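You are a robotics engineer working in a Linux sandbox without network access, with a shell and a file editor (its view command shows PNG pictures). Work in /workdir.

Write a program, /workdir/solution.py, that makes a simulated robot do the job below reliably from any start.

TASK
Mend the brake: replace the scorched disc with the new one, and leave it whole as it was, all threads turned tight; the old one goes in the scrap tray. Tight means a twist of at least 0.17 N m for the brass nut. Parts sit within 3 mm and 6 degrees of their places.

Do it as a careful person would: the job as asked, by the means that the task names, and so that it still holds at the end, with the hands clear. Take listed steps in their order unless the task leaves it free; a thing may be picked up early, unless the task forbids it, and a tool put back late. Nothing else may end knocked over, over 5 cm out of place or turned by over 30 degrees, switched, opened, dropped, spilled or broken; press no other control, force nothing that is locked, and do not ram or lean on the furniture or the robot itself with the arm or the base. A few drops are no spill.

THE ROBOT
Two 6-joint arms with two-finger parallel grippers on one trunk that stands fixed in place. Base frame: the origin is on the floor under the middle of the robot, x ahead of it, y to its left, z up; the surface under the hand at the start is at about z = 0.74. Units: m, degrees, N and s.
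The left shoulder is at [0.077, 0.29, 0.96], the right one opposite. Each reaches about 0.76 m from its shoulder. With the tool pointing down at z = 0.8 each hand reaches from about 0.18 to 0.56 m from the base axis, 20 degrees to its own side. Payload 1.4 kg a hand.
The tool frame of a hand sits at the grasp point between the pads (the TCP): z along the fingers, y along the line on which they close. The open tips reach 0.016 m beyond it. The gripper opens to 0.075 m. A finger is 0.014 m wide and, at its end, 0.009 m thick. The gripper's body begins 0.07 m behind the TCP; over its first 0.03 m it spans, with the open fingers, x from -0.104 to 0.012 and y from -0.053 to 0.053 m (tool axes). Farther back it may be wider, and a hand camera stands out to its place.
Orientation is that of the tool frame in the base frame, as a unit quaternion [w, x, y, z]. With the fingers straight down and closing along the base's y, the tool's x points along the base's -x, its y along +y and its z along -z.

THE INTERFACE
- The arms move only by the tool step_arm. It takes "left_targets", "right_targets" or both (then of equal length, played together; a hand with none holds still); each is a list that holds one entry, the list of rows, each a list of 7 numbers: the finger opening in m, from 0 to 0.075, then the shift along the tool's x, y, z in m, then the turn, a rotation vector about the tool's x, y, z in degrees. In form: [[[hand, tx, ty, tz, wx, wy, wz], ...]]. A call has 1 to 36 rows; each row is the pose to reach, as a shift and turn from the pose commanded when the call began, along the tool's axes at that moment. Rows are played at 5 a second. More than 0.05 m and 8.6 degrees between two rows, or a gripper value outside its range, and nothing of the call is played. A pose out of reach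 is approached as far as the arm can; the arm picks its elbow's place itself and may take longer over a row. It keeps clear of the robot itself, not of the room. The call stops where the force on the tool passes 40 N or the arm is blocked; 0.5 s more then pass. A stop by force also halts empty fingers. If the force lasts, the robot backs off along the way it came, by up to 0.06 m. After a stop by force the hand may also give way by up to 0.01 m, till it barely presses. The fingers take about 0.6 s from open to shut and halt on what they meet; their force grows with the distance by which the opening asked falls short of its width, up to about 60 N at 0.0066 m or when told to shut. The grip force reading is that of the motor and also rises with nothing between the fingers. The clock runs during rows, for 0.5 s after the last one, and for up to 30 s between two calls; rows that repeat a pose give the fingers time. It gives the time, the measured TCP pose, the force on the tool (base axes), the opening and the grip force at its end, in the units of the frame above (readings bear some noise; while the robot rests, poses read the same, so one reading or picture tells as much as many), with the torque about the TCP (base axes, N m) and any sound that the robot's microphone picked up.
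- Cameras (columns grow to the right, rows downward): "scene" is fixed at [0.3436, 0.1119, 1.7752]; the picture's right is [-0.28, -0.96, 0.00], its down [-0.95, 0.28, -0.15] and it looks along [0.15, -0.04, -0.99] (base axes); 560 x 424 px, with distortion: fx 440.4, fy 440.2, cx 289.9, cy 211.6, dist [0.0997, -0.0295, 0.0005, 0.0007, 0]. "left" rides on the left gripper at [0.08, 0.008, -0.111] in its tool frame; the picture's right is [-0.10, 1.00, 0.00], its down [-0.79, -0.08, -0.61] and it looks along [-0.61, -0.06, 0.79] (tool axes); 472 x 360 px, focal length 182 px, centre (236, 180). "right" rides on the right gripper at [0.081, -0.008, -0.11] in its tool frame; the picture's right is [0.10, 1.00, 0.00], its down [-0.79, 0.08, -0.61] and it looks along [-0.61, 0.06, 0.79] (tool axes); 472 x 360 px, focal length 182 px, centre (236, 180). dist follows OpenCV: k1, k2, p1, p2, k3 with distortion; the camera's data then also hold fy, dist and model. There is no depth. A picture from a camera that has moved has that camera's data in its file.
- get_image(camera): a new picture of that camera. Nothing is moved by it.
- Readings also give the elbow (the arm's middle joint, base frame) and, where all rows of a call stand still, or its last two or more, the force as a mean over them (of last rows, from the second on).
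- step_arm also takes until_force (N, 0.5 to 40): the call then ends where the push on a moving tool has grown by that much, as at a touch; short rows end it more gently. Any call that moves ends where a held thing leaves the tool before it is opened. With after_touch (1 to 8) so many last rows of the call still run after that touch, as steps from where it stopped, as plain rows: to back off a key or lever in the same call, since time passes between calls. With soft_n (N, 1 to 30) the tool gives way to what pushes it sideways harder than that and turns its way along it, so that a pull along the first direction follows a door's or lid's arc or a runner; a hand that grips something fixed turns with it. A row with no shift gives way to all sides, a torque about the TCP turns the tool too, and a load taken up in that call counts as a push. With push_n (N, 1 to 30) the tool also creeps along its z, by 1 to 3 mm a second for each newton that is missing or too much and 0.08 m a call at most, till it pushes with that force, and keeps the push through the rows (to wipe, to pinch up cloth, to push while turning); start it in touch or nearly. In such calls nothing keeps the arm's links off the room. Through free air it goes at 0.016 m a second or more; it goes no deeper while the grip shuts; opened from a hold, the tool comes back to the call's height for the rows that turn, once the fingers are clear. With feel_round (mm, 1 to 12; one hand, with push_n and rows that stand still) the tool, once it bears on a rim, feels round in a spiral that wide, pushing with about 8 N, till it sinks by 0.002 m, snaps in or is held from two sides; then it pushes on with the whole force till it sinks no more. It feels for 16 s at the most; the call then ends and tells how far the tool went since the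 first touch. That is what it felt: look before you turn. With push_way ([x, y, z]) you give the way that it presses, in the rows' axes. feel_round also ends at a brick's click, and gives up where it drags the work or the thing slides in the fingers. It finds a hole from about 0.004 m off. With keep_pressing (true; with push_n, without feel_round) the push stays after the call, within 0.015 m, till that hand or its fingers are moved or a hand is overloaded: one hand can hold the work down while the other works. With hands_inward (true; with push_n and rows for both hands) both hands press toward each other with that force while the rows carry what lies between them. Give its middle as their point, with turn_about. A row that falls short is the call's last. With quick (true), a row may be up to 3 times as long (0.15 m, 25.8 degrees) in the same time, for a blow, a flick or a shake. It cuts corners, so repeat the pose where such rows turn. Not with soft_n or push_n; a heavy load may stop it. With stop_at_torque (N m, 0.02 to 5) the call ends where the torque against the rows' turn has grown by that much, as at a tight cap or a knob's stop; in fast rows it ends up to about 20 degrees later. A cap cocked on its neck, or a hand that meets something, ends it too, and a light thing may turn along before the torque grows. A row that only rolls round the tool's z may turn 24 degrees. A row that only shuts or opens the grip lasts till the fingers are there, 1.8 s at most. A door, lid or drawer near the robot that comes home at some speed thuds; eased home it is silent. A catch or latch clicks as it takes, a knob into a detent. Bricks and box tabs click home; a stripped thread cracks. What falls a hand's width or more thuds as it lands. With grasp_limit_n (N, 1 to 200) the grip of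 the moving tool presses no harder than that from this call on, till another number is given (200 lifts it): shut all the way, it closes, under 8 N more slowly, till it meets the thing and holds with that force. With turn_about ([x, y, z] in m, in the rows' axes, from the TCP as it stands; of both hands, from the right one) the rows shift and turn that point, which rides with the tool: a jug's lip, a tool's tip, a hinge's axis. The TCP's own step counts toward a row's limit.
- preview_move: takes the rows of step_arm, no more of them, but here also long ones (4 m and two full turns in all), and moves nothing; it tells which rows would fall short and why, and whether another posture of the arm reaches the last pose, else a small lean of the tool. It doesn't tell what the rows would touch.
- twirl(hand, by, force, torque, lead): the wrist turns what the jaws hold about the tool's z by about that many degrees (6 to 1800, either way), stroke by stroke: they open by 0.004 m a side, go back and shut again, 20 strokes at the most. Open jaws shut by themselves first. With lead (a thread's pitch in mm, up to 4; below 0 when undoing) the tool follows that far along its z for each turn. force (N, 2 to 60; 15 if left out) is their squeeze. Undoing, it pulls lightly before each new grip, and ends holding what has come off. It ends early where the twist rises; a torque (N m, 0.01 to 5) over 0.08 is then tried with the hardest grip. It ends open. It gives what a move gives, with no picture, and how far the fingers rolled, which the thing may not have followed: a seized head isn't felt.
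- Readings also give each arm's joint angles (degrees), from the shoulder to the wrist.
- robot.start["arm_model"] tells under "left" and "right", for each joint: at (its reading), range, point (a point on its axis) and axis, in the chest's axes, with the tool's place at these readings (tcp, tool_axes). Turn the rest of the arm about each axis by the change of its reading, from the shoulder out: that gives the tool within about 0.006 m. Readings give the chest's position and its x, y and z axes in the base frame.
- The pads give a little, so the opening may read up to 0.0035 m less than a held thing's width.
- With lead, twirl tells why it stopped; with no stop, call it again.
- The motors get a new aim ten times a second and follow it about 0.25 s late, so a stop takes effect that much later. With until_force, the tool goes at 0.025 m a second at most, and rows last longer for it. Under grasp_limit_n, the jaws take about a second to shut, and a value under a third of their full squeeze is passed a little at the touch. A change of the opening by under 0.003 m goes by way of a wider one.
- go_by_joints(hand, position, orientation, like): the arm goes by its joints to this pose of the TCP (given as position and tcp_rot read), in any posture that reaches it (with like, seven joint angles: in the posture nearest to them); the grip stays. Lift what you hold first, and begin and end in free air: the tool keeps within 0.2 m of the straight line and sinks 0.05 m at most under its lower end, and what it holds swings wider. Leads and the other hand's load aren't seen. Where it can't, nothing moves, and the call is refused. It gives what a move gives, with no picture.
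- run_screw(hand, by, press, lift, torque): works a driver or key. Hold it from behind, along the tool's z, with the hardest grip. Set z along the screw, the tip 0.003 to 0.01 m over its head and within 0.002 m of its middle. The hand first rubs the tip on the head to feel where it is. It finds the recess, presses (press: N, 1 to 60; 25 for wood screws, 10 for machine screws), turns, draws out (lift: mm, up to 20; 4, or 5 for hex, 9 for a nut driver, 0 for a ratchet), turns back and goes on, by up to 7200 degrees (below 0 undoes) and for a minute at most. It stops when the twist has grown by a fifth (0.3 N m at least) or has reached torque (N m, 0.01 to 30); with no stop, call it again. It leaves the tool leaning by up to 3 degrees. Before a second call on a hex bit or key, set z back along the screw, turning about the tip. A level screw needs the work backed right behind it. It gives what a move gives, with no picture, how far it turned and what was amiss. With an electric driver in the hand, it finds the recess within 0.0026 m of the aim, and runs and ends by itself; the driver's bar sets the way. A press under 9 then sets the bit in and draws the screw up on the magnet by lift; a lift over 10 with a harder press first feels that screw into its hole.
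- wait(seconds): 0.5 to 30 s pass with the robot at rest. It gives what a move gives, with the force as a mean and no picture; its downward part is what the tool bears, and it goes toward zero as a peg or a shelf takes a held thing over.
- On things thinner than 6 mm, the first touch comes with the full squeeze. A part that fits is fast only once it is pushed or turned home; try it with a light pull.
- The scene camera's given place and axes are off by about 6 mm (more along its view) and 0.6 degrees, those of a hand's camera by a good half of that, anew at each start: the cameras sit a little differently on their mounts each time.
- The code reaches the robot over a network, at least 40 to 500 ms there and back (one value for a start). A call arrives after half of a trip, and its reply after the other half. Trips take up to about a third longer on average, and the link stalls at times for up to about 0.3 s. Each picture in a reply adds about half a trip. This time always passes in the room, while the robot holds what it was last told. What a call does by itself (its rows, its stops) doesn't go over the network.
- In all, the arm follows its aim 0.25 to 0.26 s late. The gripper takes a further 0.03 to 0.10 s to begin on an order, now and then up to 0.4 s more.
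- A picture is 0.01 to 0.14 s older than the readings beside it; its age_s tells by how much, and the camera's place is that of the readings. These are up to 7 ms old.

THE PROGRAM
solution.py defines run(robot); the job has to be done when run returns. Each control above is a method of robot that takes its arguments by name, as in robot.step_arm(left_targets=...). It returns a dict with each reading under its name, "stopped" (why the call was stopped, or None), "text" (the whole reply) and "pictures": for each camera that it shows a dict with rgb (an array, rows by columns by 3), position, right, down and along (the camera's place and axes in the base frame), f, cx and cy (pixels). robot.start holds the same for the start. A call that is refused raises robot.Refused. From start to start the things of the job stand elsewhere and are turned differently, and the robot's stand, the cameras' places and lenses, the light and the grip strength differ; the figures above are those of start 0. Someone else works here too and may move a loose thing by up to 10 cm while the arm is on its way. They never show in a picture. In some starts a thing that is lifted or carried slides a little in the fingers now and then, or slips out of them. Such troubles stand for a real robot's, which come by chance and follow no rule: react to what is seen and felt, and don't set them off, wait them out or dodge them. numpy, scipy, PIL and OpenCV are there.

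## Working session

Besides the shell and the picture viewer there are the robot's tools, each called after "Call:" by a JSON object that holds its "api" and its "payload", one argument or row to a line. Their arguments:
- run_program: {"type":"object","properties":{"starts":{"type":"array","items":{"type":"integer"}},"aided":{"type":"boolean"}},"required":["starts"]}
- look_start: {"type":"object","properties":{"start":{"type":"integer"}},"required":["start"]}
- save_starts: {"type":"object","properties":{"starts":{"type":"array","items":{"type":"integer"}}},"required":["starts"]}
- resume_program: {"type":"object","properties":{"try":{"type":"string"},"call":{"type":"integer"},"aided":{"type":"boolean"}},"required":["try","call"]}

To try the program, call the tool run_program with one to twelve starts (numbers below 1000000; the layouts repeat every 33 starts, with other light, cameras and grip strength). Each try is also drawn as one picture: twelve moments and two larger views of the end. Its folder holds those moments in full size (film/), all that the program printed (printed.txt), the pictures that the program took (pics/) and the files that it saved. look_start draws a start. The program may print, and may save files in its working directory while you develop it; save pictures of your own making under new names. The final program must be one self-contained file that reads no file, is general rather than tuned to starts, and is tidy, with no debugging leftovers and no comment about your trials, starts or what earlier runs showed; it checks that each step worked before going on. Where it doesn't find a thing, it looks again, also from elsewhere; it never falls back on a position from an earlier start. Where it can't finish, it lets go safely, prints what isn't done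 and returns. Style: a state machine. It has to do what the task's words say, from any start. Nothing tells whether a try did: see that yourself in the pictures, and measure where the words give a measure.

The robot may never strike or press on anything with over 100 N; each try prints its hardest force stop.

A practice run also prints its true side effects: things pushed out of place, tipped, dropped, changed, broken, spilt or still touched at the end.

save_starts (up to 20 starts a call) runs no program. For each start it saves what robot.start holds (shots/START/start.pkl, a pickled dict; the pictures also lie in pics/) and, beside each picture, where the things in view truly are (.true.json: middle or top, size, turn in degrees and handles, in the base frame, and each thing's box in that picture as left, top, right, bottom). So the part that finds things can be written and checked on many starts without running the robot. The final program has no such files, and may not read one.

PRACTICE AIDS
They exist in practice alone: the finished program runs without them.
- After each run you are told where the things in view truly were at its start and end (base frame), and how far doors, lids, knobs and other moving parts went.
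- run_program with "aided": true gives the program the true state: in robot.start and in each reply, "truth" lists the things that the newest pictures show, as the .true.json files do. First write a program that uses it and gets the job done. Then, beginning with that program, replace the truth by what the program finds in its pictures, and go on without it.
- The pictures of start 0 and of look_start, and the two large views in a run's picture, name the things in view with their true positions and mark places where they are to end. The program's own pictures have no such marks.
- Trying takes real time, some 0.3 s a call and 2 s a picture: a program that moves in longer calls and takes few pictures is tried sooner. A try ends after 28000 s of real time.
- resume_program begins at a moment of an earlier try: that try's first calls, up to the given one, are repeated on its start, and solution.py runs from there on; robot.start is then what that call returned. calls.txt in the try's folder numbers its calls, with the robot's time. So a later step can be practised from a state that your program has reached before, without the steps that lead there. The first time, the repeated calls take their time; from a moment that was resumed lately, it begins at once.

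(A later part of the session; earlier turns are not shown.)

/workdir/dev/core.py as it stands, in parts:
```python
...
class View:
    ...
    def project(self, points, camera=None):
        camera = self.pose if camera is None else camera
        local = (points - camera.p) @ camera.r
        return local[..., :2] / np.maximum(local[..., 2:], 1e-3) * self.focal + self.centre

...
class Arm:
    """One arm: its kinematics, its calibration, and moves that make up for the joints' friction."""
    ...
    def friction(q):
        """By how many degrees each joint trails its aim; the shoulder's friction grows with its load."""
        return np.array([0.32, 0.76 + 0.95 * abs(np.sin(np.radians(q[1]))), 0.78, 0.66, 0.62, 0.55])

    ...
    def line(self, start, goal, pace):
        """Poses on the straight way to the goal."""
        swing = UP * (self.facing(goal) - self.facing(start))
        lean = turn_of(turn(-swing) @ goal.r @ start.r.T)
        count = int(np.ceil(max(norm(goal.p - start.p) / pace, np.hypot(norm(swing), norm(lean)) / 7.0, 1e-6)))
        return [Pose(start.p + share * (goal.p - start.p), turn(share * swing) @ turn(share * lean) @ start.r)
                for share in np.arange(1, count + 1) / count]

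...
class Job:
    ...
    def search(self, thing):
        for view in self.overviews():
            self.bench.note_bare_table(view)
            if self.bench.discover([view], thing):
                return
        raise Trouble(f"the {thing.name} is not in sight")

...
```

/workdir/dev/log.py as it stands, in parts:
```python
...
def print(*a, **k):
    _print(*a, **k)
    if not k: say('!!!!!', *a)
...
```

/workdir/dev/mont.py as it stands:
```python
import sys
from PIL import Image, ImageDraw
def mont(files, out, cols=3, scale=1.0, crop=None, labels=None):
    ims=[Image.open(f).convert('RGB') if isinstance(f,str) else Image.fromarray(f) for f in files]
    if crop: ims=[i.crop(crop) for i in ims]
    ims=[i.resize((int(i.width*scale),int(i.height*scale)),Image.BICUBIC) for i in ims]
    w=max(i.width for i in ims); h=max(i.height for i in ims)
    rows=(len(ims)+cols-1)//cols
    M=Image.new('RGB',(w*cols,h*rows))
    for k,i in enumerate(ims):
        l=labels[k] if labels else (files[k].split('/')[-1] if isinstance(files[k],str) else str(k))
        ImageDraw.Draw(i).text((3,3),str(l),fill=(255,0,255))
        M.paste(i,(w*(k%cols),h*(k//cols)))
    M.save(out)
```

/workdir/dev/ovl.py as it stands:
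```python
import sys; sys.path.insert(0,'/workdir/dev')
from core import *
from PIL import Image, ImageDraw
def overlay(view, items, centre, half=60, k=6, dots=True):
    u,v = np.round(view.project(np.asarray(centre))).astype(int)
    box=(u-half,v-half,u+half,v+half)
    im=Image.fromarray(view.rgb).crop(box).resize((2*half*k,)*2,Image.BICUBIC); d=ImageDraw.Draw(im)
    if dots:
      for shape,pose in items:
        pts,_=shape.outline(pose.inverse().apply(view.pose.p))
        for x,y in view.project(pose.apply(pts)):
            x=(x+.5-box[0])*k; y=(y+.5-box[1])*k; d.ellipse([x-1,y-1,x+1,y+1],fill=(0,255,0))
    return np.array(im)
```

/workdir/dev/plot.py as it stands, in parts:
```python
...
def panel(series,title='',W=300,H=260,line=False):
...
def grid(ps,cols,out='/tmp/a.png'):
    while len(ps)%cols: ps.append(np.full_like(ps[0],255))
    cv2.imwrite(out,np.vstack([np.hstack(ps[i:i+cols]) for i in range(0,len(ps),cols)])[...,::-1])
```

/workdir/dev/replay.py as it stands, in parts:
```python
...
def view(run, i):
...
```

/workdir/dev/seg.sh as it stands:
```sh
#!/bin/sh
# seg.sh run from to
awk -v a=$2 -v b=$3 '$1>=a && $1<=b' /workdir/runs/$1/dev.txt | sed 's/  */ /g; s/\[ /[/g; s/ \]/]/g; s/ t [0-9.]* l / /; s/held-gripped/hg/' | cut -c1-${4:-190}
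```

```bash
cd /workdir/dev && export OMP_NUM_THREADS=1 && cat plot.py | head -30; cat > t_stick.py <<'EOF'
import pickle, glob, numpy as np, cv2
rows = {j: [] for j in (1, 2, 3, 4)}
for f in glob.glob('/tmp/seq_016*.pkl'):
    for e in pickle.load(open(f, 'rb')):
        if e['flag']: break
        w = e['who']
        if not w.startswith(('trim', 'stand_round', 'aim_at', 'approach', 'withdraw', 'carry', 'calib', 'overv')): continue
        for j in rows:
            c = e['cs'][:, j]; d = np.diff(c); last = [x for x in d if abs(x) > 1e-3]
            rows[j].append((c[-1] - e['q0'][j], c[-1] - e['q'][j], w.startswith('trim'), np.ptp(c), last[-1] if last else 0, last[-2] if len(last) > 1 else 0))
img = np.full((820, 1620, 3), 255, np.uint8)
for k, j in enumerate(rows):
    R = np.array(rows[j]); ox = 200 + 405 * k
    for r, oy in ((0, 200), (1, 615)):
        for t in range(-3, 4):
            cv2.line(img, (ox + t * 50, oy - 190), (ox + t * 50, oy + 190), (200, 200, 200) if t else (0, 0, 0)); cv2.line(img, (ox - 190, oy + t * 60), (ox + 190, oy + t * 60), (200, 200, 200) if t else (0, 0, 0))
    for x, y, trim, ptp, l1, l2 in R:
        if trim: cv2.circle(img, (int(ox + 50 * np.clip(x, -3.9, 3.9)), int(200 - 60 * np.clip(y, -3.2, 3.2))), 2, (0, 0, 220), -1)
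        else: cv2.circle(img, (int(ox + 50 * np.clip(l1, -3.9, 3.9)), int(615 - 60 * np.clip(y, -3.2, 3.2))), 1, (220, 0, 0), -1)
cv2.imwrite('/tmp/stick.png', img)
EOF
python3 t_stick.py
```

```text
import numpy as np, cv2
def panel(series,title='',W=300,H=260,line=False):
    im=np.full((H,W,3),255,np.uint8)
    X=np.concatenate([np.ravel(s[0]) for s in series]); Y=np.concatenate([np.ravel(s[1]) for s in series])
    x0,x1,y0,y1=X.min(),X.max()+1e-9,Y.min(),Y.max()+1e-9
    f=lambda x,y:(int(35+(x-x0)/(x1-x0)*(W-45)),int(H-20-(y-y0)/(y1-y0)*(H-40)))
    def ticks(a,b):
        st=10**np.floor(np.log10((b-a)/2)); st*=[1,2,5][int(np.digitize((b-a)/st,[8,15]))]; return np.arange(np.ceil(a/st),np.floor(b/st)+1)*st
    for t in ticks(x0,x1): cv2.line(im,f(t,y0),f(t,y1),(220,220,220)); cv2.putText(im,'%g'%round(t,5),(f(t,y0)[0]-8,H-5),0,.35,(0,0,0))
    for t in ticks(y0,y1): cv2.line(im,f(x0,t),f(x1,t),(220,220,220)); cv2.putText(im,'%g'%round(t,5),(1,f(x0,t)[1]+3),0,.35,(0,0,0))
    cols=[(0,0,255),(255,0,0),(0,150,0),(200,0,200),(0,170,170),(0,0,0)]
    for s,c in zip(series,cols):
        pts=[f(x,y) for x,y in zip(*s)]
        for p in pts: cv2.circle(im,p,2,c,-1)
        if line: cv2.polylines(im,[np.array(pts)],False,c)
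    cv2.putText(im,title,(40,13),0,.45,(0,0,0)); return im
def grid(ps,cols,out='/tmp/a.png'):
    while len(ps)%cols: ps.append(np.full_like(ps[0],255))
    cv2.imwrite(out,np.vstack([np.hstack(ps[i:i+cols]) for i in range(0,len(ps),cols)])[...,::-1])
```

View /tmp/stick.png

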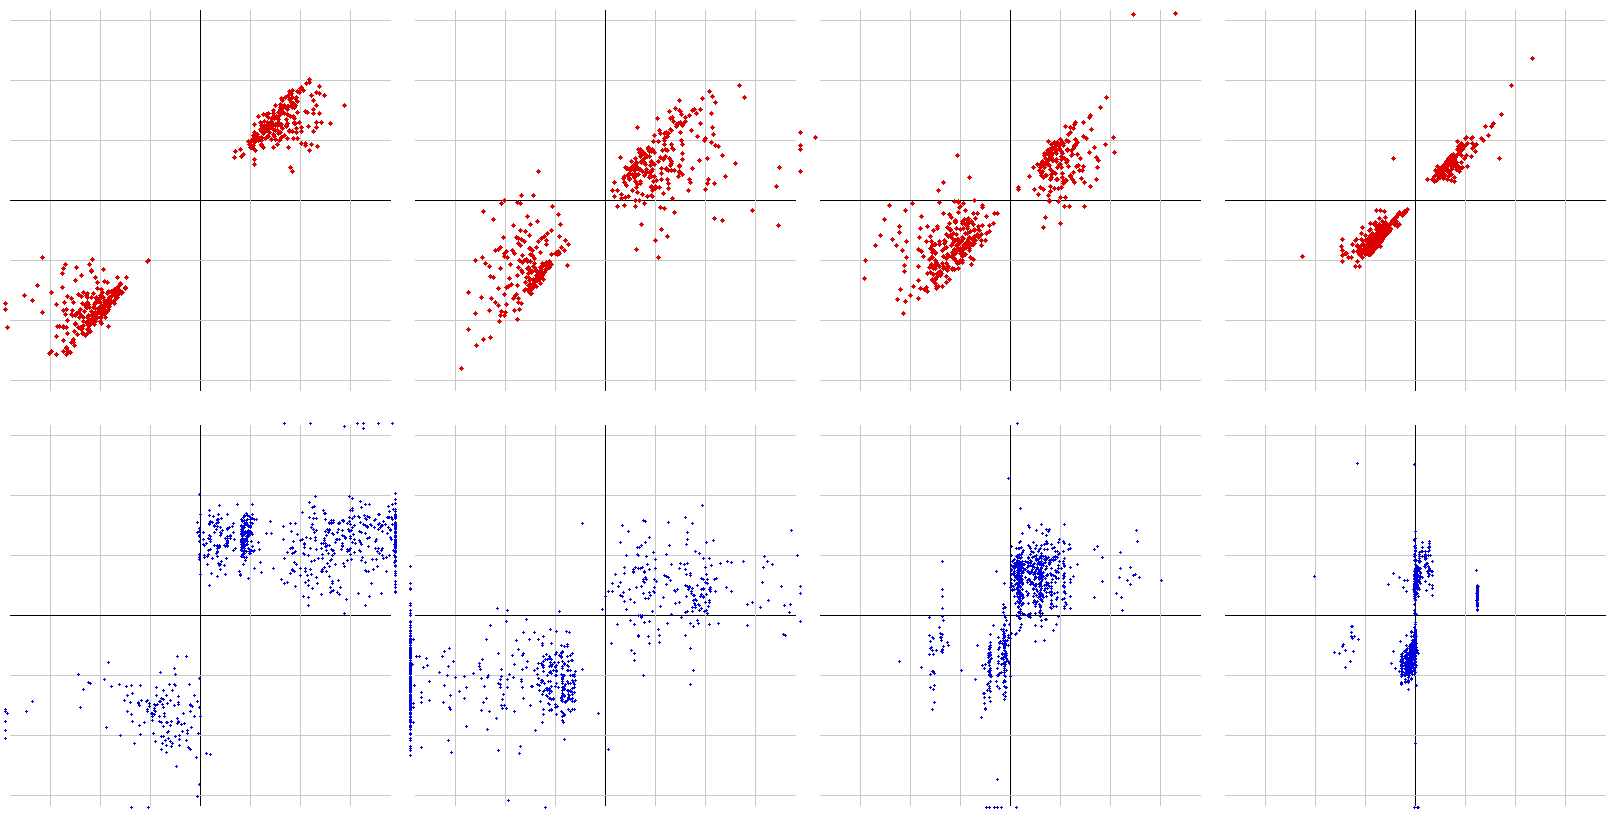

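```bash
cd /workdir/dev && export OMP_NUM_THREADS=1 && cat > t_cor.py <<'EOF'
from replay import *
from plot import *
ps = []
for f in sorted(glob.glob('/tmp/seq_016*.pkl'))[:5]:
    R = []
    for e in pickle.load(open(f, 'rb')):
        if e['flag']: break
        if not e['who'].startswith(('stand_round', 'aim_at', 'approach', 'withdraw', 'carry', 'calib', 'overv', 'take', 'rest')): continue
        c = e['cs']; tr = np.zeros(6); ex = e['q0'].copy()
        for cc in c[1:]:
            st = np.clip(ex, cc - Arm.friction(cc), cc + Arm.friction(cc)) - ex; tr = np.where(st * tr < 0, 0, tr) + st; ex = ex + st
        R.append(np.r_[e['q'] - ex, tr, e['q'][2], e['i']])
    R = np.array(R); m = (np.abs(R[:, 7:10]) > 1.0).all(1) & (np.abs(R[:, :6]).max(1) < 2)
    A = R[m]; print(f, m.sum(), 'sd', A[:, :6].std(0).round(2), 'corr', np.corrcoef(A[:, 1:4].T)[[0, 0, 1], [1, 2, 2]].round(2))
    up = A[:, 8] > 0
    ps += [panel([(A[up, 2], A[up, 1]), (A[~up, 2], A[~up, 1])], 'shoulder vs elbow'), panel([(A[up, 2], A[up, 3]), (A[~up, 2], A[~up, 3])], 'wrist vs elbow'), panel([(A[up, 12], A[up, 2]), (A[~up, 12], A[~up, 2])], 'elbow res vs angle')]
grid([ps[i + 3 * k] for i in range(3) for k in range(5)], 5)
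EOF
python3 t_cor.py
```

```text
/tmp/seq_016_start133.pkl 109 sd [0.14 0.34 0.55 0.36 0.25 0.18] corr [-0.7   0.6  -0.82]
/tmp/seq_016_start136.pkl 80 sd [0.1  0.29 0.34 0.29 0.22 0.11] corr [-0.63  0.59 -0.61]
/tmp/seq_016_start138.pkl 104 sd [0.08 0.25 0.39 0.33 0.26 0.13] corr [-0.67  0.74 -0.73]
/tmp/seq_016_start139.pkl 79 sd [0.08 0.27 0.38 0.28 0.17 0.12] corr [-0.33  0.49 -0.57]
/tmp/seq_016_start148.pkl 100 sd [0.13 0.35 0.49 0.33 0.16 0.14] corr [-0.64  0.64 -0.78]
```

View /tmp/a.png

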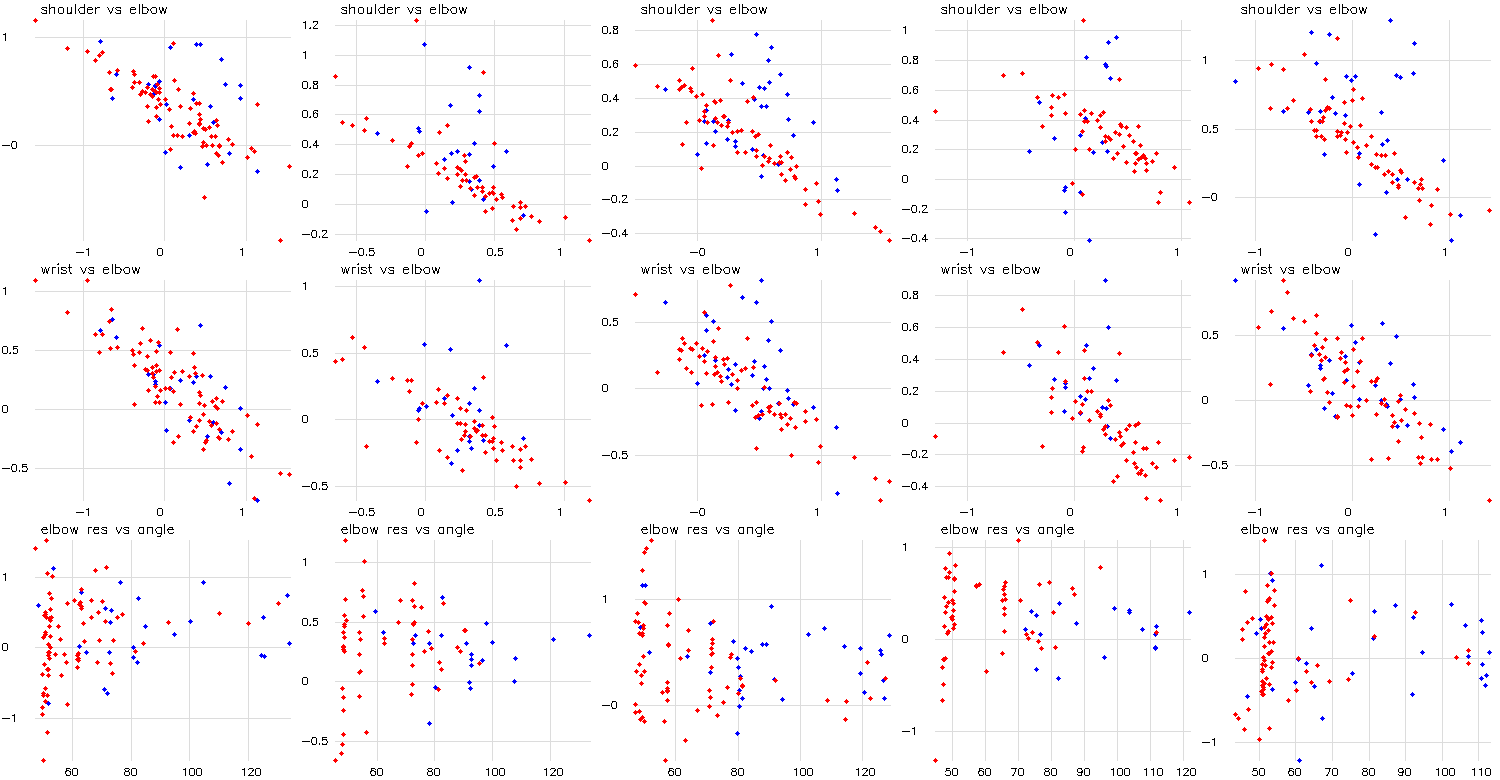

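```bash
cd /workdir && dev/seg.sh 016_start155 396 425 150 | grep -v "see brake"; echo; dev/seg.sh 016_start138 408 428 150| grep -v "see brake"
```

```text
396 trim<approach_seat [547.5 118.8 819.7] y-60 [1.9 -0. 0.9 -0. -0.2 0.1] F [-1.2, -0.3, -1.8] Mz 0.04 op 0.0538 36.5 rise 30.0
397 aim_at_seat<insert [545.8 118.9 800.8] y-60 [0.2 0.1 -1.4 0.1 0.3 0.] F [0.7, 0.2, 0.2] Mz 0.04 op 0.0538 36.1 rise 11.1
398 truth D 556 109 785 y-160
398 load new disc q [0.7] 549.5 112.6 780.9 y-0.4 t0.2 hg [0.6 -1.3 0. 0.1 -0.1 -0.1]
399 insert<fit [546.6 118.4 799.3] y-60 [0.9 -0.3 5. -0.2 -0.5 0.] F [1.4, 0.0, 5.7] Mz 0.0 op 0.0538 36.5 rise 10.0
400 insert<fit [547.3 118. 800.4] y-60 [1.6 -0.7 6. -0.2 -0.5 0.] F [5.2, -1.4, 0.1] Mz -0.08 op 0.0538 36.2 rise 11.1
401 aim_at_seat<insert [545.5 118.7 802.7] y-59 [-0.2 -0. 0.8 0.1 0.1 0.1] F [-2.3, 1.6, -1.7] Mz -0.07 op 0.0538 36.1 rise 13.3
402 truth D 555 109 786 y-160 | N 565 280 753 y-102
402 load new disc q [0.67] 549.2 112.4 782.7 y-0.3 t0.2 hg [0.7 -1.2 -0. 0.1 -0. -0.1]
403 trim<aim_at_seat [545.9 118.5 803.4] y-59 [-0.4 0.2 0.5 0. 0.1 0.] F [-0.8, 0.2, -2.1] Mz -0.05 op 0.0538 36.4 rise 13.0
404 insert<fit [547.3 117.6 799.3] y-59 [0.9 -0.7 3.9 -0.2 -0.4 0.1] F [0.3, 1.4, 4.3] Mz -0.07 op 0.0538 36.0 rise 8.9
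405 insert<fit [547.9 117.7 800.5] y-60 [1.5 -0.7 5.1 -0.2 -0.4 -0.2] F [5.8, -0.5, 2.0] Mz -0.05 op 0.0538 36.3 rise 10.2
406 aim_at_seat<insert [546. 119.2 800.8] y-59 [-1.5 0.8 -2. 0.3 0.2 -0.] F [-7.6, 2.9, 0.2] Mz -0.04 op 0.0538 35.7 rise 10.4
407 truth N 527 240 753 y-68
407 load new disc q [0.69] 549.7 112.9 780.8 y-0.1 t0.3 hg [0.6 -1.3 -0. 0.2 -0. -0.1]
408 trim<aim_at_seat [547.2 119. 803.6] y-59 [0.2 -0.1 1.5 0.2 -0.1 -0.1] F [0.2, 0.2, -2.2] Mz 0.04 op 0.0538 36.8 rise 14.0
409 insert<fit [546.3 119. 798.9] y-59 [-0.6 -0.1 4.4 0. 0. -0.] F [-1.2, 0.4, 4.5] Mz 0.01 op 0.0538 35.7 rise 9.4
410 insert<fit [547.7 118.1 800.2] y-59 [0.8 -1. 5.7 -0.3 -0.3 -0.] F [5.1, -1.0, 1.3] Mz -0.05 op 0.0538 36.0 rise 10.7
411 aim_at_seat<insert [547.1 119.3 800.8] y-59 [1.9 -0.8 -1.3 -0.2 -0.3 -0.] F [5.3, -2.5, -1.5] Mz -0.01 op 0.0538 35.8 rise 11.3
412 truth D 556 108 784 y-160 | B 555 110 767 y-91
412 load new disc q [0.71] 550.8 112.9 780.8 y-0.2 t0.3 hg [0.6 -1.3 -0. 0.2 0. -0.1]
413 trim<aim_at_seat [545.2 120.2 800.7] y-60 [-0.5 -0.4 -2.2 0.1 0.1 -0.1] F [5.2, -2.6, -1.4] Mz 0.04 op 0.0538 36.4 rise 10.3
414 trim<aim_at_seat [545. 120.5 800.9] y-60 [-0.6 -0.2 -2.1 0.1 0.2 -0.2] F [2.4, -0.9, -2.1] Mz 0.0 op 0.0538 35.7 rise 10.4
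415 trim<aim_at_seat [544.7 121.1 804.2] y-59 [-0.9 0.5 1.3 0.1 0.2 -0.] F [3.2, -0.3, -1.5] Mz -0.02 op 0.0538 35.8 rise 13.8
416 insert<fit [545.7 120.6 798.1] y-59 [-0. -0.1 2.7 -0. 0.2 0.1] F [-0.9, -1.0, 3.1] Mz -0.03 op 0.0538 36.0 rise 7.6
417 insert<fit [545.8 120. 799.3] y-60 [0.1 -0.6 3.8 -0.3 0. -0.2] F [6.2, -1.7, 2.2] Mz -0.06 op 0.0538 35.9 rise 8.9
418 aim_at_seat<insert [544.9 119.8 801.] y-59 [-0.8 1.3 -1.9 0.3 0.2 0.] F [-0.9, 0.5, -3.2] Mz -0.09 op 0.0538 35.7 rise 10.6
419 truth D 554 110 784 y-160
419 load new disc q [0.7] 548.6 113.6 781.0 y-0.2 t0.3 hg [0.6 -1.3 -0. 0.2 0. -0.2]
420 trim<aim_at_seat [545.2 118.1 801.9] y-59 [-0.8 1. -0.9 0. 0.4 0.3] F [-5.2, 2.4, 0.0] Mz -0.08 op 0.0538 35.6 rise 11.6
421 trim<aim_at_seat [546.4 116.9 803.3] y-59 [0.3 -0.1 0.6 -0.1 -0.1 0.] F [6.9, -1.5, 0.4] Mz 0.0 op 0.0538 35.7 rise 13.1
422 insert<fit [547. 117. 799.] y-59 [0.9 -0.1 3.7 -0.1 -0.3 -0.] F [1.4, 0.3, 5.4] Mz 0.04 op 0.0538 35.9 rise 8.7
423 insert<fit [547.4 116.7 800.4] y-59 [1.4 -0.4 5.2 -0.1 -0.5 -0.2] F [2.4, -1.0, 0.6] Mz -0.08 op 0.0538 35.9 rise 10.2
424 aim_at_seat<insert [544.6 117.7 801.2] y-59 [-2.6 -1.4 -1.5 0. 0.4 -0.2] F [-7.5, 0.7, -0.4] Mz -0.01 op 0.0538 35.7 rise 11.0
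425 truth D 554 107 786 y-159 | P 503 345 749 y-24
425 load new disc q [0.69] 548.3 111.3 781.2 y-0.0 t0.6 hg [0.7 -1.3 -0. 0.2 0.2 -0.1]

408 trim<approach_seat [540.8 98.3 844.6] y48 [-1.3 -0.2 -2.9 0.1 0.1 -0.1] F [-4.4, 3.2, -0.6] Mz -0.01 op 0.0227 33.2 rise 25.1
409 aim_at_seat<start [541.1 99.8 827.] y48 [-1.2 1. -4. 0.3 0.4 -0.3] F [-2.3, -0.4, 0.8] Mz 0.06 op 0.0227 33.1 rise 7.5
410 truth N 541 108 807 y-39 t1 | N 476 241 753 y-133
410 load nut q [0.79] 543.8 103.2 795.0 y4.4 t0.5 hg [0. 0. -0.1 0.1 -0.2 -0.]
411 trim<aim_at_seat [542.9 99.2 832.2] y48 [0.9 0.9 1.2 0.1 0. -0.2] F [0.4, 0.5, -3.0] Mz -0.05 op 0.0227 33.3 rise 12.7
412 trim<aim_at_seat [542.2 97.5 832.1] y48 [0.3 -0.8 1. -0. -0.1 -0.2] F [5.9, -4.9, -0.9] Mz -0.06 op 0.0227 33.0 rise 12.5
413 trim<aim_at_seat [542.3 97.5 831.9] y48 [0.4 -0.8 0.9 0. -0.2 -0.] F [6.6, -5.2, -0.7] Mz -0.01 op 0.0227 33.3 rise 12.4
414 start<start [539.1 98.7 826.] y47 [-2.8 0.3 0.4 0.3 0.6 -0.6] F [2.1, -2.2, 7.3] Mz 0.05 op 0.0227 32.9 rise 6.4
415 start<start [541.4 107.6 825.9] y-92 [-3.7 1.6 0.3 0.6 0.9 0.3] F [-8.9, 0.8, 2.6] Mz 0.03 op 0.0227 32.7 rise 6.3
416 comes_off<start [546.3 106.4 842.7] y-92 [4.9 -1.2 9.8 -0.4 -1.4 -0.3] F [4.5, -1.6, -1.9] Mz 0.0 op 0.0227 32.8 rise 23.1
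417 start<start [540.8 97.9 839.] y48 [-1.1 -0.2 -0.6 0. 0.4 -0.] F [-7.4, 5.1, -1.5] Mz -0.05 op 0.0227 33.0 rise 19.4
418 aim_at_seat<start [540.5 98.3 830.1] y48 [-1.4 -0. -1. 0. 0.3 -0.3] F [-1.7, 2.4, 0.3] Mz 0.02 op 0.0227 32.7 rise 10.5
419 truth C 505 110 784 y-90 | N 541 106 810 y-39 t1
419 load nut q [0.82] 543.2 101.4 798.0 y4.3 t0.3 hg [-0.1 -0.1 -0.1 0.1 -0.2 -0.]
420 trim<aim_at_seat [542.8 98.5 832.7] y48 [0.6 -0.1 1.8 0.3 -0.1 -0.2] F [-7.4, 3.5, -0.5] Mz -0.07 op 0.0227 33.1 rise 13.3
421 start<start [541.2 98.7 825.9] y48 [-1. 0. 0.5 0.3 0.4 -0.2] F [-0.8, -1.1, 6.8] Mz 0.02 op 0.0227 32.3 rise 6.5
422 start<start [544.2 106.8 825.7] y-92 [-1. 0.9 0.3 0.5 0.4 0.3] F [-8.2, 1.2, 2.3] Mz 0.02 op 0.0227 33.0 rise 6.3
423 comes_off<start [547.6 106.1 840.2] y-92 [3.5 -0.6 7.5 -0.4 -1.3 -0.3] F [-2.0, -0.3, -3.8] Mz 0.05 op 0.0227 32.9 rise 20.8
424 start<start [541.7 98.3 840.8] y48 [-0.3 0. 1.4 -0.3 0. -0.3] F [-6.4, 5.2, -1.6] Mz -0.03 op 0.0227 32.8 rise 21.3
425 aim_at_seat<start [544.6 97.2 828.7] y48 [0.9 -1.3 -2.2 -0.1 -0. -0.1] F [-6.6, 5.0, 0.0] Mz -0.05 op 0.0227 33.2 rise 9.3
426 truth N 544 105 808 y-38 t1
426 load nut q [0.81] 547.4 100.1 796.5 y4.5 t0.1 hg [-0.1 -0.2 -0.2 0.1 -0.2 0.]
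427 trim<aim_at_seat [543. 98.8 829.5] y48 [-0.9 -0.2 -2.1 0.2 0.2 -0.] F [6.5, -4.3, -1.7] Mz -0.03 op 0.0227 32.6 rise 9.4
428 trim<aim_at_seat [543.9 99. 833.4] y48 [0. 0. 1.8 0. -0. -0.] F [-0.9, -0.5, -2.8] Mz 0.08 op 0.0227 32.8 rise 13.3
```

```bash
cd /workdir/dev && export OMP_NUM_THREADS=1 && cat > t_cnt.py <<'EOF'
import glob, re, sys
res = []
for f in sorted(glob.glob('/workdir/runs/01[56]_*/dev.txt')):
    cnt = 0; yaw = None; pend = None; state = ''
    for l in open(f):
        w = l.split()
        if '=====' in l: state = w[2]
        if state != 'unscrew': continue
        m = re.search(r' y(-?\d+) ', l)
        if w[1] == 'sits': cnt = float(w[-1]); base = yaw
        if len(w) > 2 and w[2] == 't':
            y = int(m[1])
            if w[1].startswith('stroke'): cnt += (y - yaw) / 360
            if w[1].startswith('comes_off'): pend = cnt
            elif pend is not None: res.append((round(pend, 2), w[1].startswith('withdraw'))); pend = None
            yaw = y
print('free', sorted(c for c, ok in res if ok)); print('held', sorted(c for c, ok in res if not ok))
EOF
python3 t_cnt.py; cd ..; dev/seg.sh 016_start155 381 394 170 | grep -E "see new|truth|load"; dev/seg.sh 016_start136 318 326 170;  dev/seg.sh 016_start139 322 330 170
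```

```text
free [5.89, 6.05, 6.06, 6.08, 6.1, 6.15, 6.15, 6.15, 6.15, 6.15, 6.15, 6.15, 6.15, 6.15, 6.15, 6.15, 6.15, 6.15, 6.15, 6.15, 6.16, 6.16, 6.16, 6.16, 6.16, 6.16, 6.16, 6.16, 6.16, 6.16, 6.16, 6.16, 6.16, 6.16, 6.16, 6.16, 6.16, 6.16, 6.16, 6.16, 6.16, 6.19, 6.19, 6.19, 6.19, 6.19, 6.19, 6.22, 6.24, 6.25, 6.32, 6.33, 6.33, 6.33, 6.33, 6.33, 6.33, 6.5]
held [5.79, 5.79, 5.8, 5.82, 5.82, 5.83, 5.86, 5.88, 5.89, 5.89, 5.89, 5.89, 6.0, 6.03, 6.03, 6.03, 6.03, 6.03, 6.05, 6.25]
381 truth N 475 258 753 y-61 | O 584 -202 748 y-103 | T 582 -203 754 y-82
384 truth D 475 -17 744 y-156
384 see new disc ok q [0.84] 469.2 -14.1 740.5 y0.7 t0.1
386 see new disc ok q [0.82] 469.7 -13.4 741.0 y0.4 t0.1
388 see new disc ok q [0.85] 470.0 -13.1 740.9 y0.0 t0.2
392 truth D 476 -17 826 y-159 t1
392 load new disc q [0.71] 471.6 -13.2 824.5 y-0.1 t0.9 hg [0.8 -1.3 0. 0.1 0.3 -0.1]
394 truth D 555 114 800 y-159
394 load new disc q [0.7] 549.2 117.2 795.6 y0.1 t0.8 hg [0.8 -1.2 0.1 0.3 0.4 -0.1]
318 rest<use t 823.1 r [223.4 -412.8 981.] y-35 [-0.3 1.9 -0. 0.2 -0.2 0.] F [0.4, 1.1, -1.3] Mz 0.0 op 0.0711 0.1 
319 overviews<search [367.7 159.3 977.3] y-25 [-0.3 -0.6 0.4 -0.5 -0.4 -0.2] F [-4.0, 2.1, -2.4] Mz 0.07 op 0.075 0.0 
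320 discover scorched disc True q 0.63 416.2 -474.5 740.0 y-14.8 t0.0
320 ===== scrap scorched disc real 1193
321 rest<use [260.3 301.4 981.8] y0 [0.2 1.5 0.8 0.2 -0.3 0.] F [3.7, -0.9, 2.2] Mz 0.03 op 0.075 0.1 
322 take<scrap t 835.8 r [409.8 -470.5 787.8] y-26 [-0.6 1.1 -1.4 0.3 -0. 0.2] F [-0.5, -0.1, 2.6] Mz -0.02 op 0.0711 0.0 
323 see scorched disc FAILED q [0.08 0.08 0.08] 416.2 -474.5 740.0 y-14.8 t0.0
323 !!!!! scrap: the scorched disc is not where it was
324 withdraw<recover t 838.7 r [410. -469.9 844.1] y-26 [0.2 0.6 -0.6 0.1 0.1 -0.] F [-0.3, -0.2, -3.3] Mz -0.04 op 0.0711 0.1 
324 ===== search scorched disc real 1202
325 rest<use t 842.8 r [223.8 -414.3 981.3] y-35 [0.1 0.4 0.3 0.1 -0.2 -0.] F [0.9, 1.0, -1.3] Mz -0.05 op 0.0711 0.0 
326 overviews<search [366.9 103.5 977.4] y13 [-1. 0.6 0.5 -0.4 -0. -0.1] F [-4.0, 4.3, -3.1] Mz -0.06 op 0.075 0.2 
322 withdraw<recover t 974.6 r [397. 98.4 843.6] y50 [0.6 -1.7 -1.1 -0. 0.1 -0.2] F [-1.3, -0.5, -2.9] Mz -0.03 op 0.071 0.1 
322 ===== search scorched disc real 1254
323 rest<use t 981.5 r [222.3 -414.3 979.] y-35 [-1.4 0.4 -2. 0.3 0.2 -0.1] F [-2.0, 2.1, -2.1] Mz -0.03 op 0.071 0.1 
324 overviews<search [367.9 114.3 975.5] y6 [0.1 0.6 -1.3 0.1 -0.1 0.2] F [-4.7, 3.1, -3.3] Mz -0.04 op 0.0749 0.1 
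325 discover scorched disc True q 0.75 403.3 104.5 740.0 y15.6 t0.0
325 ===== scrap scorched disc real 1263
326 rest<use [259.9 299.4 981.3] y-0 [-0.1 -0.6 0.3 -0.2 -0.5 -0.2] F [2.4, -1.1, 1.4] Mz 0.02 op 0.0749 0.1 
327 take<scrap t 998.1 r [397.4 98.3 786.5] y50 [-1.7 -1.2 -2.7 -0.3 0.1 -0.] F [0.9, 0.5, 0.4] Mz -0.06 op 0.071 0.0 
328 see scorched disc FAILED q [0.16 0.28 0.3] 403.3 104.5 740.0 y15.6 t0.0
328 !!!!! scrap: the scorched disc is not where it was
329 withdraw<recover t 1001.5 r [397.7 97.1 843.8] y50 [0.3 -1.2 -0.9 -0. 0.1 -0.] F [-0.9, -0.8, -1.5] Mz -0.1 op 0.071 0.1 
329 ===== search scorched disc real 1275
330 rest<use t 1008.4 r [222.8 -414.6 979.2] y-35 [-0.8 0. -1.8 0.2 0.1 -0.3] F [-2.4, 1.9, -2.8] Mz -0.03 op 0.071 0.0 
```

```bash
cd /workdir/dev && export OMP_NUM_THREADS=1 && for s in 136 139 155; do grep -m1 -B4 "!!!!! scrap" ../runs/016_start$s/dev.txt | cut -c1-150; done; cat ovl.py mont.py; cat > /tmp/v.py <<'EOF'
from replay import *
import re
ims = []
for s in (136, 139, 155):
    run = '016_start%d' % s
    n = int(next(l for l in open(f'/workdir/runs/{run}/dev.txt') if '!!!!! scrap' in l).split()[0])
    v = view(run, n); ims.append(v.rgb)
v = view('016_start155', 388); c = v.project(np.array([.470, -.013, .749])).astype(int)
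ims.append(cv2.resize(v.rgb[c[1]-36:c[1]+36, c[0]-47:c[0]+47], (472, 360), interpolation=cv2.INTER_CUBIC))
cv2.imwrite('/tmp/a.png', np.vstack([np.hstack(ims[:2]), np.hstack(ims[2:])])[..., ::-1])
EOF
PYTHONPATH=. python3 /tmp/v.py
```

```text
272 set_down<put_in_tray t 707.7 l [ 498.  -108.2  800.8] y-43 [ 2.  -0.8  1.1 -0.3 -0.2  0. ] F [0.2, 0.1, -2.5] Mz -0.04 op 0.068 0.1 
273 grip<set_down<put_in_tray t 709.1 l [ 498.5 -108.6  802.1] y-43  F [0.7, -1.4, -1.9] Mz -0.03 op 0.071 0.1 
274    truth D 475 186 744 y154 | N 548 176 753 y-74 | O 519 -116 748 y-77 | T 517 -116 754 y-114
274  see scorched disc FAILED q [0.27 0.27 0.26] 503.8 -113.1 745.7 y16.7 t0.0
274 !!!!! scrap: the scorched disc is not where it was
305  cal 7 q [0.87 0.87] miss 0.75 530.0 -158.2 740.0 y-17.3 t0.0 off [ 0.  -0.   0.3 -1.1 -1.1 -0.6] sag 0.6 play 0.12
306 take<scrap t 915.9 r [406.4  47.2 786.9] y45 [-2.1  0.3 -3.1 -0.8 -0.1  0.4] F [-0.2, -0.6, 1.2] Mz 0.04 op 0.071 0.1 
307    truth O 386 110 744 y-59
307  see scorched disc FAILED q [0.03 0.31 0.31] 413.1 51.6 740.8 y24.4 t0.2
307 !!!!! scrap: the scorched disc is not where it was
354 take<scrap t 887.0 r [436.  133.  760.7] y49 [ 0.6  1.2  3.6  0.3 -0.2  0.1] F [0.0, -1.3, 5.4] Mz 0.0 op 0.0707 0.0 
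355 trim<take t 888.2 r [436.  133.1 760.4] y49 [ 0.6  1.3  3.3  0.3 -0.3  0.2] F [-1.3, -1.8, 5.7] Mz -0.04 op 0.0707 0.0 
356 trim<take t 889.4 r [436.1 132.6 760. ] y49 [ 0.7  0.8  3.   0.3 -0.1  0. ] F [0.1, 0.0, 5.0] Mz 0.08 op 0.0707 0.0 
357  see scorched disc FAILED q [0.31 0.3  0.3 ] 439.9 136.9 737.9 y29.8 t0.2
357 !!!!! scrap: the scorched disc is not where it was
import sys; sys.path.insert(0,'/workdir/dev')
from core import *
from PIL import Image, ImageDraw
def overlay(view, items, centre, half=60, k=6, dots=True):
    u,v = np.round(view.project(np.asarray(centre))).astype(int)
    box=(u-half,v-half,u+half,v+half)
    im=Image.fromarray(view.rgb).crop(box).resize((2*half*k,)*2,Image.BICUBIC); d=ImageDraw.Draw(im)
    if dots:
      for shape,pose in items:
        pts,_=shape.outline(pose.inverse().apply(view.pose.p))
        for x,y in view.project(pose.apply(pts)):
            x=(x+.5-box[0])*k; y=(y+.5-box[1])*k; d.ellipse([x-1,y-1,x+1,y+1],fill=(0,255,0))
    return np.array(im)
import sys
from PIL import Image, ImageDraw
def mont(files, out, cols=3, scale=1.0, crop=None, labels=None):
    ims=[Image.open(f).convert('RGB') if isinstance(f,str) else Image.fromarray(f) for f in files]
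    if crop: ims=[i.crop(crop) for i in ims]
    ims=[i.resize((int(i.width*scale),int(i.height*scale)),Image.BICUBIC) for i in ims]
    w=max(i.width for i in ims); h=max(i.height for i in ims)
    rows=(len(ims)+cols-1)//cols
    M=Image.new('RGB',(w*cols,h*rows))
    for k,i in enumerate(ims):
        l=labels[k] if labels else (files[k].split('/')[-1] if isinstance(files[k],str) else str(k))
        ImageDraw.Draw(i).text((3,3),str(l),fill=(255,0,255))
        M.paste(i,(w*(k%cols),h*(k//cols)))
    M.save(out)Traceback (most recent call last):
  File "/tmp/v.py", line 1, in <module>
    from replay import *
  File "/workdir/dev/replay.py", line 3, in <module>
    import core
  File "/workdir/dev/core.py", line 12, in <module>
    import cv2
ModuleNotFoundError: No module named 'cv2'
```

View /tmp/a.png

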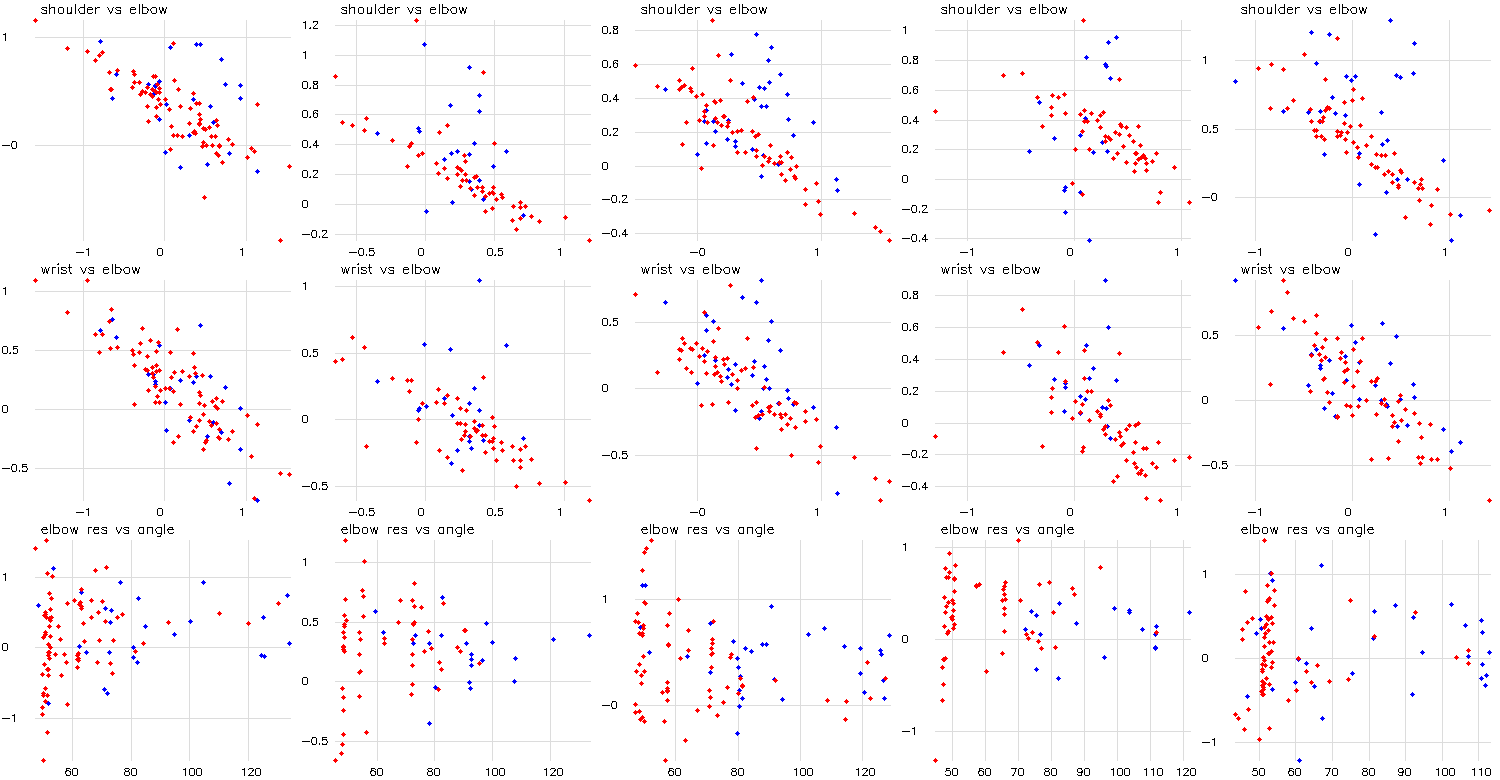

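```bash
cd /workdir/dev && export OMP_NUM_THREADS=1 && cp /tmp/v.py v.py && python3 v.py
```

```text
(no output)
```

View /tmp/a.png

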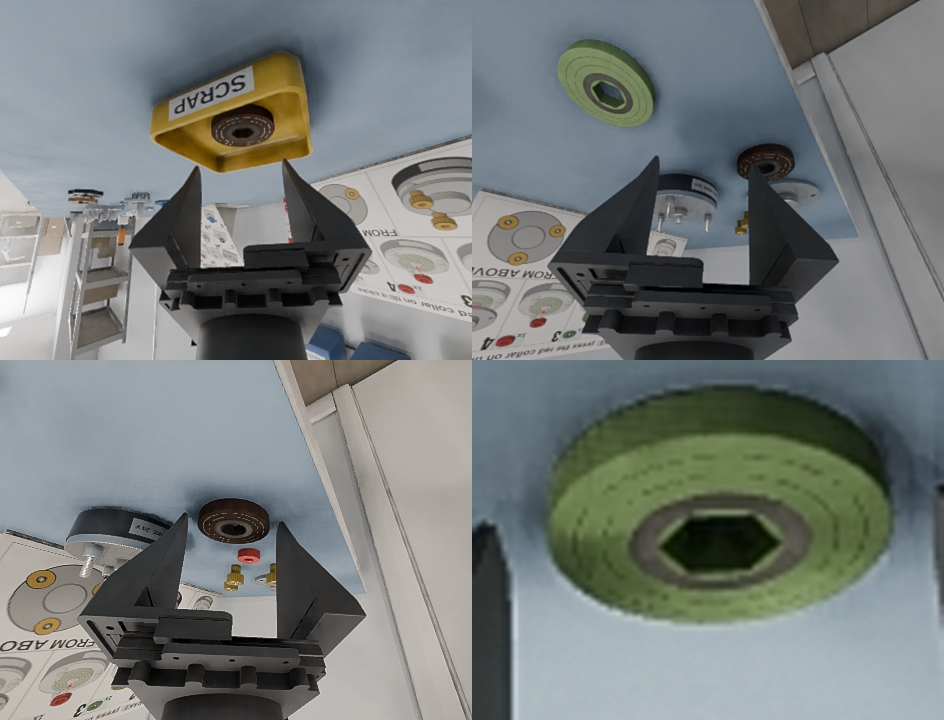

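```bash
cd /workdir/dev && export OMP_NUM_THREADS=1 && cat > t_yaw.py <<'EOF'
import glob, re, sys
wrap = lambda d, p: (d + p / 2) % p - p / 2
for f in sorted(glob.glob('/workdir/runs/01[56]_*/dev.txt')):
    T = {}; out = []; state = ''; n = 0; err = {}
    for l in open(f):
        w = l.split()
        if '=====' in l: state = ' '.join(w[2:4])
        if w[1] == 'truth':
            for m in re.finditer(r'([A-Z]) (-?\d+) (-?\d+) (\d+) y(-?\d+)', l): T[m[1]] = int(m[5])
        m = re.search(r'(see|load) (brake|new disc).* y(-?[\d.]+) t', l)
        if m and 'FAILED' not in l:
            k = 'B' if m[2] == 'brake' else 'D'; e = wrap(float(m[3]) - T[k] - 90, 60)
            if state == 'fit new':
                if k == 'B' or m[1] == 'load': err.setdefault(m[1] + k, []).append(e)
                else: err.setdefault('table', []).append(e)
        if state == 'fit new' and w[1].startswith('aim_at_seat'): n += 1
    import numpy as np
    print(f[14:26], 'aims', n, {k: np.round(v if k == 'table' else [v[0], np.median(v)], 1).tolist() for k, v in err.items()})
EOF
python3 t_yaw.py; grep -E "truth.* O " ../runs/016_start139/dev.txt | sed -E 's/^([0-9]+).*( O [^|]*).*/\1\2/' | tail -4
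```

```text
015_start100 aims 1 {'table': [0.4, 0.0, -0.4], 'loadD': [-4.3, -4.3], 'seeB': [-0.4, -0.4]}
015_start101 aims 2 {'table': [-6.4, -5.6, 9.2, -5.6, -3.6, -3.2, -2.9, -2.6], 'loadD': [-3.5, -2.8], 'seeB': [0.3, 0.3]}
015_start102 aims 2 {'table': [-2.0, -1.5, -1.4], 'loadD': [-1.5, -1.5], 'seeB': [-0.8, -0.8]}
015_start104 aims 5 {'table': [1.8, 1.4, 1.2], 'loadD': [5.9, 5.7], 'seeB': [0.1, 0.0]}
015_start107 aims 0 {}
015_start108 aims 1 {'table': [1.9, 1.5, 1.0], 'loadD': [1.9, 1.3], 'seeB': [0.3, 0.3]}
015_start111 aims 1 {'table': [-2.6, -2.6, -2.5, -2.2], 'loadD': [-2.3, -2.2], 'seeB': [0.8, 0.8]}
015_start114 aims 0 {}
015_start116 aims 1 {'table': [-0.2, -0.2, -0.2, -0.1], 'loadD': [0.0, -0.1], 'seeB': [0.0, 0.2]}
015_start122 aims 1 {'table': [1.1, 1.0, 0.8], 'loadD': [0.7, 0.7], 'seeB': [0.9, 1.0]}
015_start123 aims 1 {'table': [8.7, 8.8, 8.8, 4.5, 4.0, 3.7, 3.4], 'loadD': [5.0, 4.4], 'seeB': [0.6, 0.7]}
015_start128 aims 1 {'table': [-0.1, -0.1, -0.2], 'loadD': [-0.1, -1.0], 'seeB': [0.0, -0.1]}
016_start133 aims 3 {'table': [-0.6, -0.7, -0.7, -0.8], 'loadD': [-0.8, -0.6], 'seeB': [0.4, 0.3]}
016_start136 aims 0 {}
016_start138 aims 4 {'table': [-4.1, -4.2, -4.7, -4.9, -4.1, -3.7, -3.9], 'loadD': [-4.6, -4.2], 'seeB': [-0.4, -0.2]}
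016_start139 aims 0 {}
016_start148 aims 1 {'table': [2.3, 2.0, 1.8, -5.4, -5.1, -4.8, -4.3], 'loadD': [9.8, -3.4], 'seeB': [0.4, 0.4]}
016_start155 aims 15 {'table': [6.7, 6.4, 6.0, -3.6, -3.2, -2.6], 'loadD': [8.9, 9.7], 'seeB': [0.6, 0.8]}
016_start156 aims 1 {'table': [-3.0, -2.7, -2.5, -2.5, -6.3, -5.6, -5.0, -4.5], 'loadD': [-6.5, -5.0], 'seeB': [1.3, 1.3]}
016_start161 aims 7 {'table': [-1.3, -1.0, -1.0], 'loadD': [-1.0, -0.7], 'seeB': [0.7, 0.5]}
284 O 392 59 781 y-67 t1
290 O 396 60 744 y-66
307 O 386 110 744 y-59
345 O 386 110 744 y-59 
```

```bash
cd /workdir && dev/seg.sh 016_start156 622 677 175 | grep -E "stroke|=====|>>|truth|sits" | sed -E 's/\| [DPOTBC] [^|]*//g'; dev/seg.sh 016_start133 263 266 175
```

```text
623 truth N 490 80 799 y112 
623 sits nut q 0.65 rise 0.3 tilt 0.0 count 0.5
626 stroke<run_down [484.6 88.1 815.8] y74 [-0.1 0.4 -2.5 0.3 0.3 -0.] F [-6.1, 3.2, 7.3] Mz 0.02 op 0.0228 37.6 
627 >> step_arm stopped in row 26 (left hand): the torque grew by the amount asked; the commanded pose is now the measured one
627 stroke<run_down [485.8 91.8 816.5] y-99 [-1.9 -1.8 -1.3 -0.8 0.4 27.5] F [0.2, -0.4, 1.5] Mz -0.13 op 0.0228 37.3 
629 ===== tighten nut real 2294
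631 truth N 490 80 798 y-62 
633 sits nut q 0.66 rise 0.0 tilt 0.0 count 0.0
635 stroke<tighten [480.5 90.2 815.8] y-11 [-2.1 1.2 -2.6 0.4 0.9 0.2] F [-5.7, 3.0, 14.3] Mz -0.07 op 0.0226 50.0 
636 >> step_arm stopped in row 12 (left hand): the torque grew by the amount asked; the commanded pose is now the measured one
636 stroke<tighten [481.4 91.4 818.2] y-25 [-1.8 1.2 -0.1 0. 0.2 10.4] F [-0.4, 0.8, 3.0] Mz -0.08 op 0.0226 49.8 
638 ===== tighten nut real 2325
640 truth P 504 116 788 y-83 | N 490 80 798 y-76
642 truth N 481 147 798 y-61
642 sits nut q 0.64 rise 0.1 tilt 0.0 count 0.0
644 stroke<tighten [470.3 156.9 814.3] y-4 [-2.4 1.1 -2.8 0.3 0.6 0.1] F [-4.6, 1.3, 14.7] Mz 0.06 op 0.0222 49.8 
645 >> step_arm stopped in row 14 (left hand): the torque grew by the amount asked; the commanded pose is now the measured one
645 stroke<tighten [471. 157.9 816.5] y-21 [-2. 0.7 -0.6 -0.1 0.3 7.] F [-0.8, -1.6, 2.4] Mz -0.01 op 0.0222 49.8 
647 ===== tighten nut real 2356
649 truth N 481 147 798 y-78
651 sits nut q 0.72 rise -0.0 tilt 0.0 count 0.0
654 stroke<tighten [530.4 132. 814.1] y-4 [-2. 1.2 -4.6 0.4 0.9 -0.1] F [-4.6, 1.9, 13.6] Mz -0.01 op 0.0224 49.5 
655 stroke<tighten [530.2 134.2 813.4] y-26 [-3. 0.8 -5.2 0.1 1.1 2.8] F [-3.6, 0.3, 13.3] Mz 0.49 op 0.0223 50.0 
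656 ease<stroke [531.9 133. 815.9] y-26 [1.7 -1.3 2.5 -0.3 -0.5 -0.2] F [-2.8, -0.8, 5.3] Mz 0.13 op 0.0223 50.1 
659 ===== run_down nut real 2400
661 truth N 543 121 798 y-35 | N 489 80 798 y-76 
663 sits nut q 0.78 rise 0.3 tilt 0.0 count 0.6
665 stroke<run_down [535.5 125.1 818.4] y55 [-0.9 -1.2 -0.8 -0.1 0.2 -0.1] F [5.0, -4.4, 6.8] Mz 0.1 op 0.0231 37.5 
666 >> step_arm stopped in row 3 (left hand): the torque grew by the amount asked; the commanded pose is now the measured one
666 stroke<run_down [534.1 125.5 817.5] y40 [-6.5 -12.7 -1.3 0.9 -0. 134.8] F [-5.0, 3.5, -1.9] Mz -0.26 op 0.0226 36.5 
668 ===== tighten nut real 2423
672 sits nut q 0.76 rise -0.0 tilt 0.0 count 0.0
674 stroke<tighten [531.8 132. 816.3] y-4 [-0.8 1.3 -2.2 0.1 0.4 0.] F [-3.9, 1.1, 14.7] Mz 0.06 op 0.0225 50.6 
675 >> step_arm stopped in row 4 (left hand): the torque grew by the amount asked; the commanded pose is now the measured one
675 stroke<tighten [533. 130.4 819.3] y-6 [-0.3 -2.9 0.8 -0.3 -0.5 22.1] F [-1.4, 0.2, 2.3] Mz -0.08 op 0.0223 50.2 
677 ===== inspect brake real 2444
263 grip<undo<unscrew [538.1 64.6 814.9] y39 F [-8.8, 6.6, 0.5] Mz -0.05 op 0.0227 34.3 
264 comes_off<undo [538.8 64.1 826.1] y39 [0.7 -0.5 4.1 -0.5 -0.7 0.2] F [0.9, 0.0, -2.7] Mz -0.02 op 0.0227 34.5 
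265 withdraw<undo [536.2 65.9 844.2] y39 [-2.6 1.8 -3.9 0.2 0.3 0.] F [-1.0, 0.8, -3.1] Mz -0.03 op 0.0227 33.7 rise 35.7
266 truth P 504 60 788 y-93 | N 533 65 827 y-42 t2 | N 512 229 753 y-135 | T 478 -222 754 y-82
266 load nut q [0.76] 542.9 72.5 815.3 y0.2 t1.3 hg [0. 0. 0. 0. -0. -0.]
266 see brake FAILED q [0.3 0.3 0.27] 512.7 64.9 740.5 y-1.6 t0.3
266 !!!!! unscrew: the brake is not where it was
```

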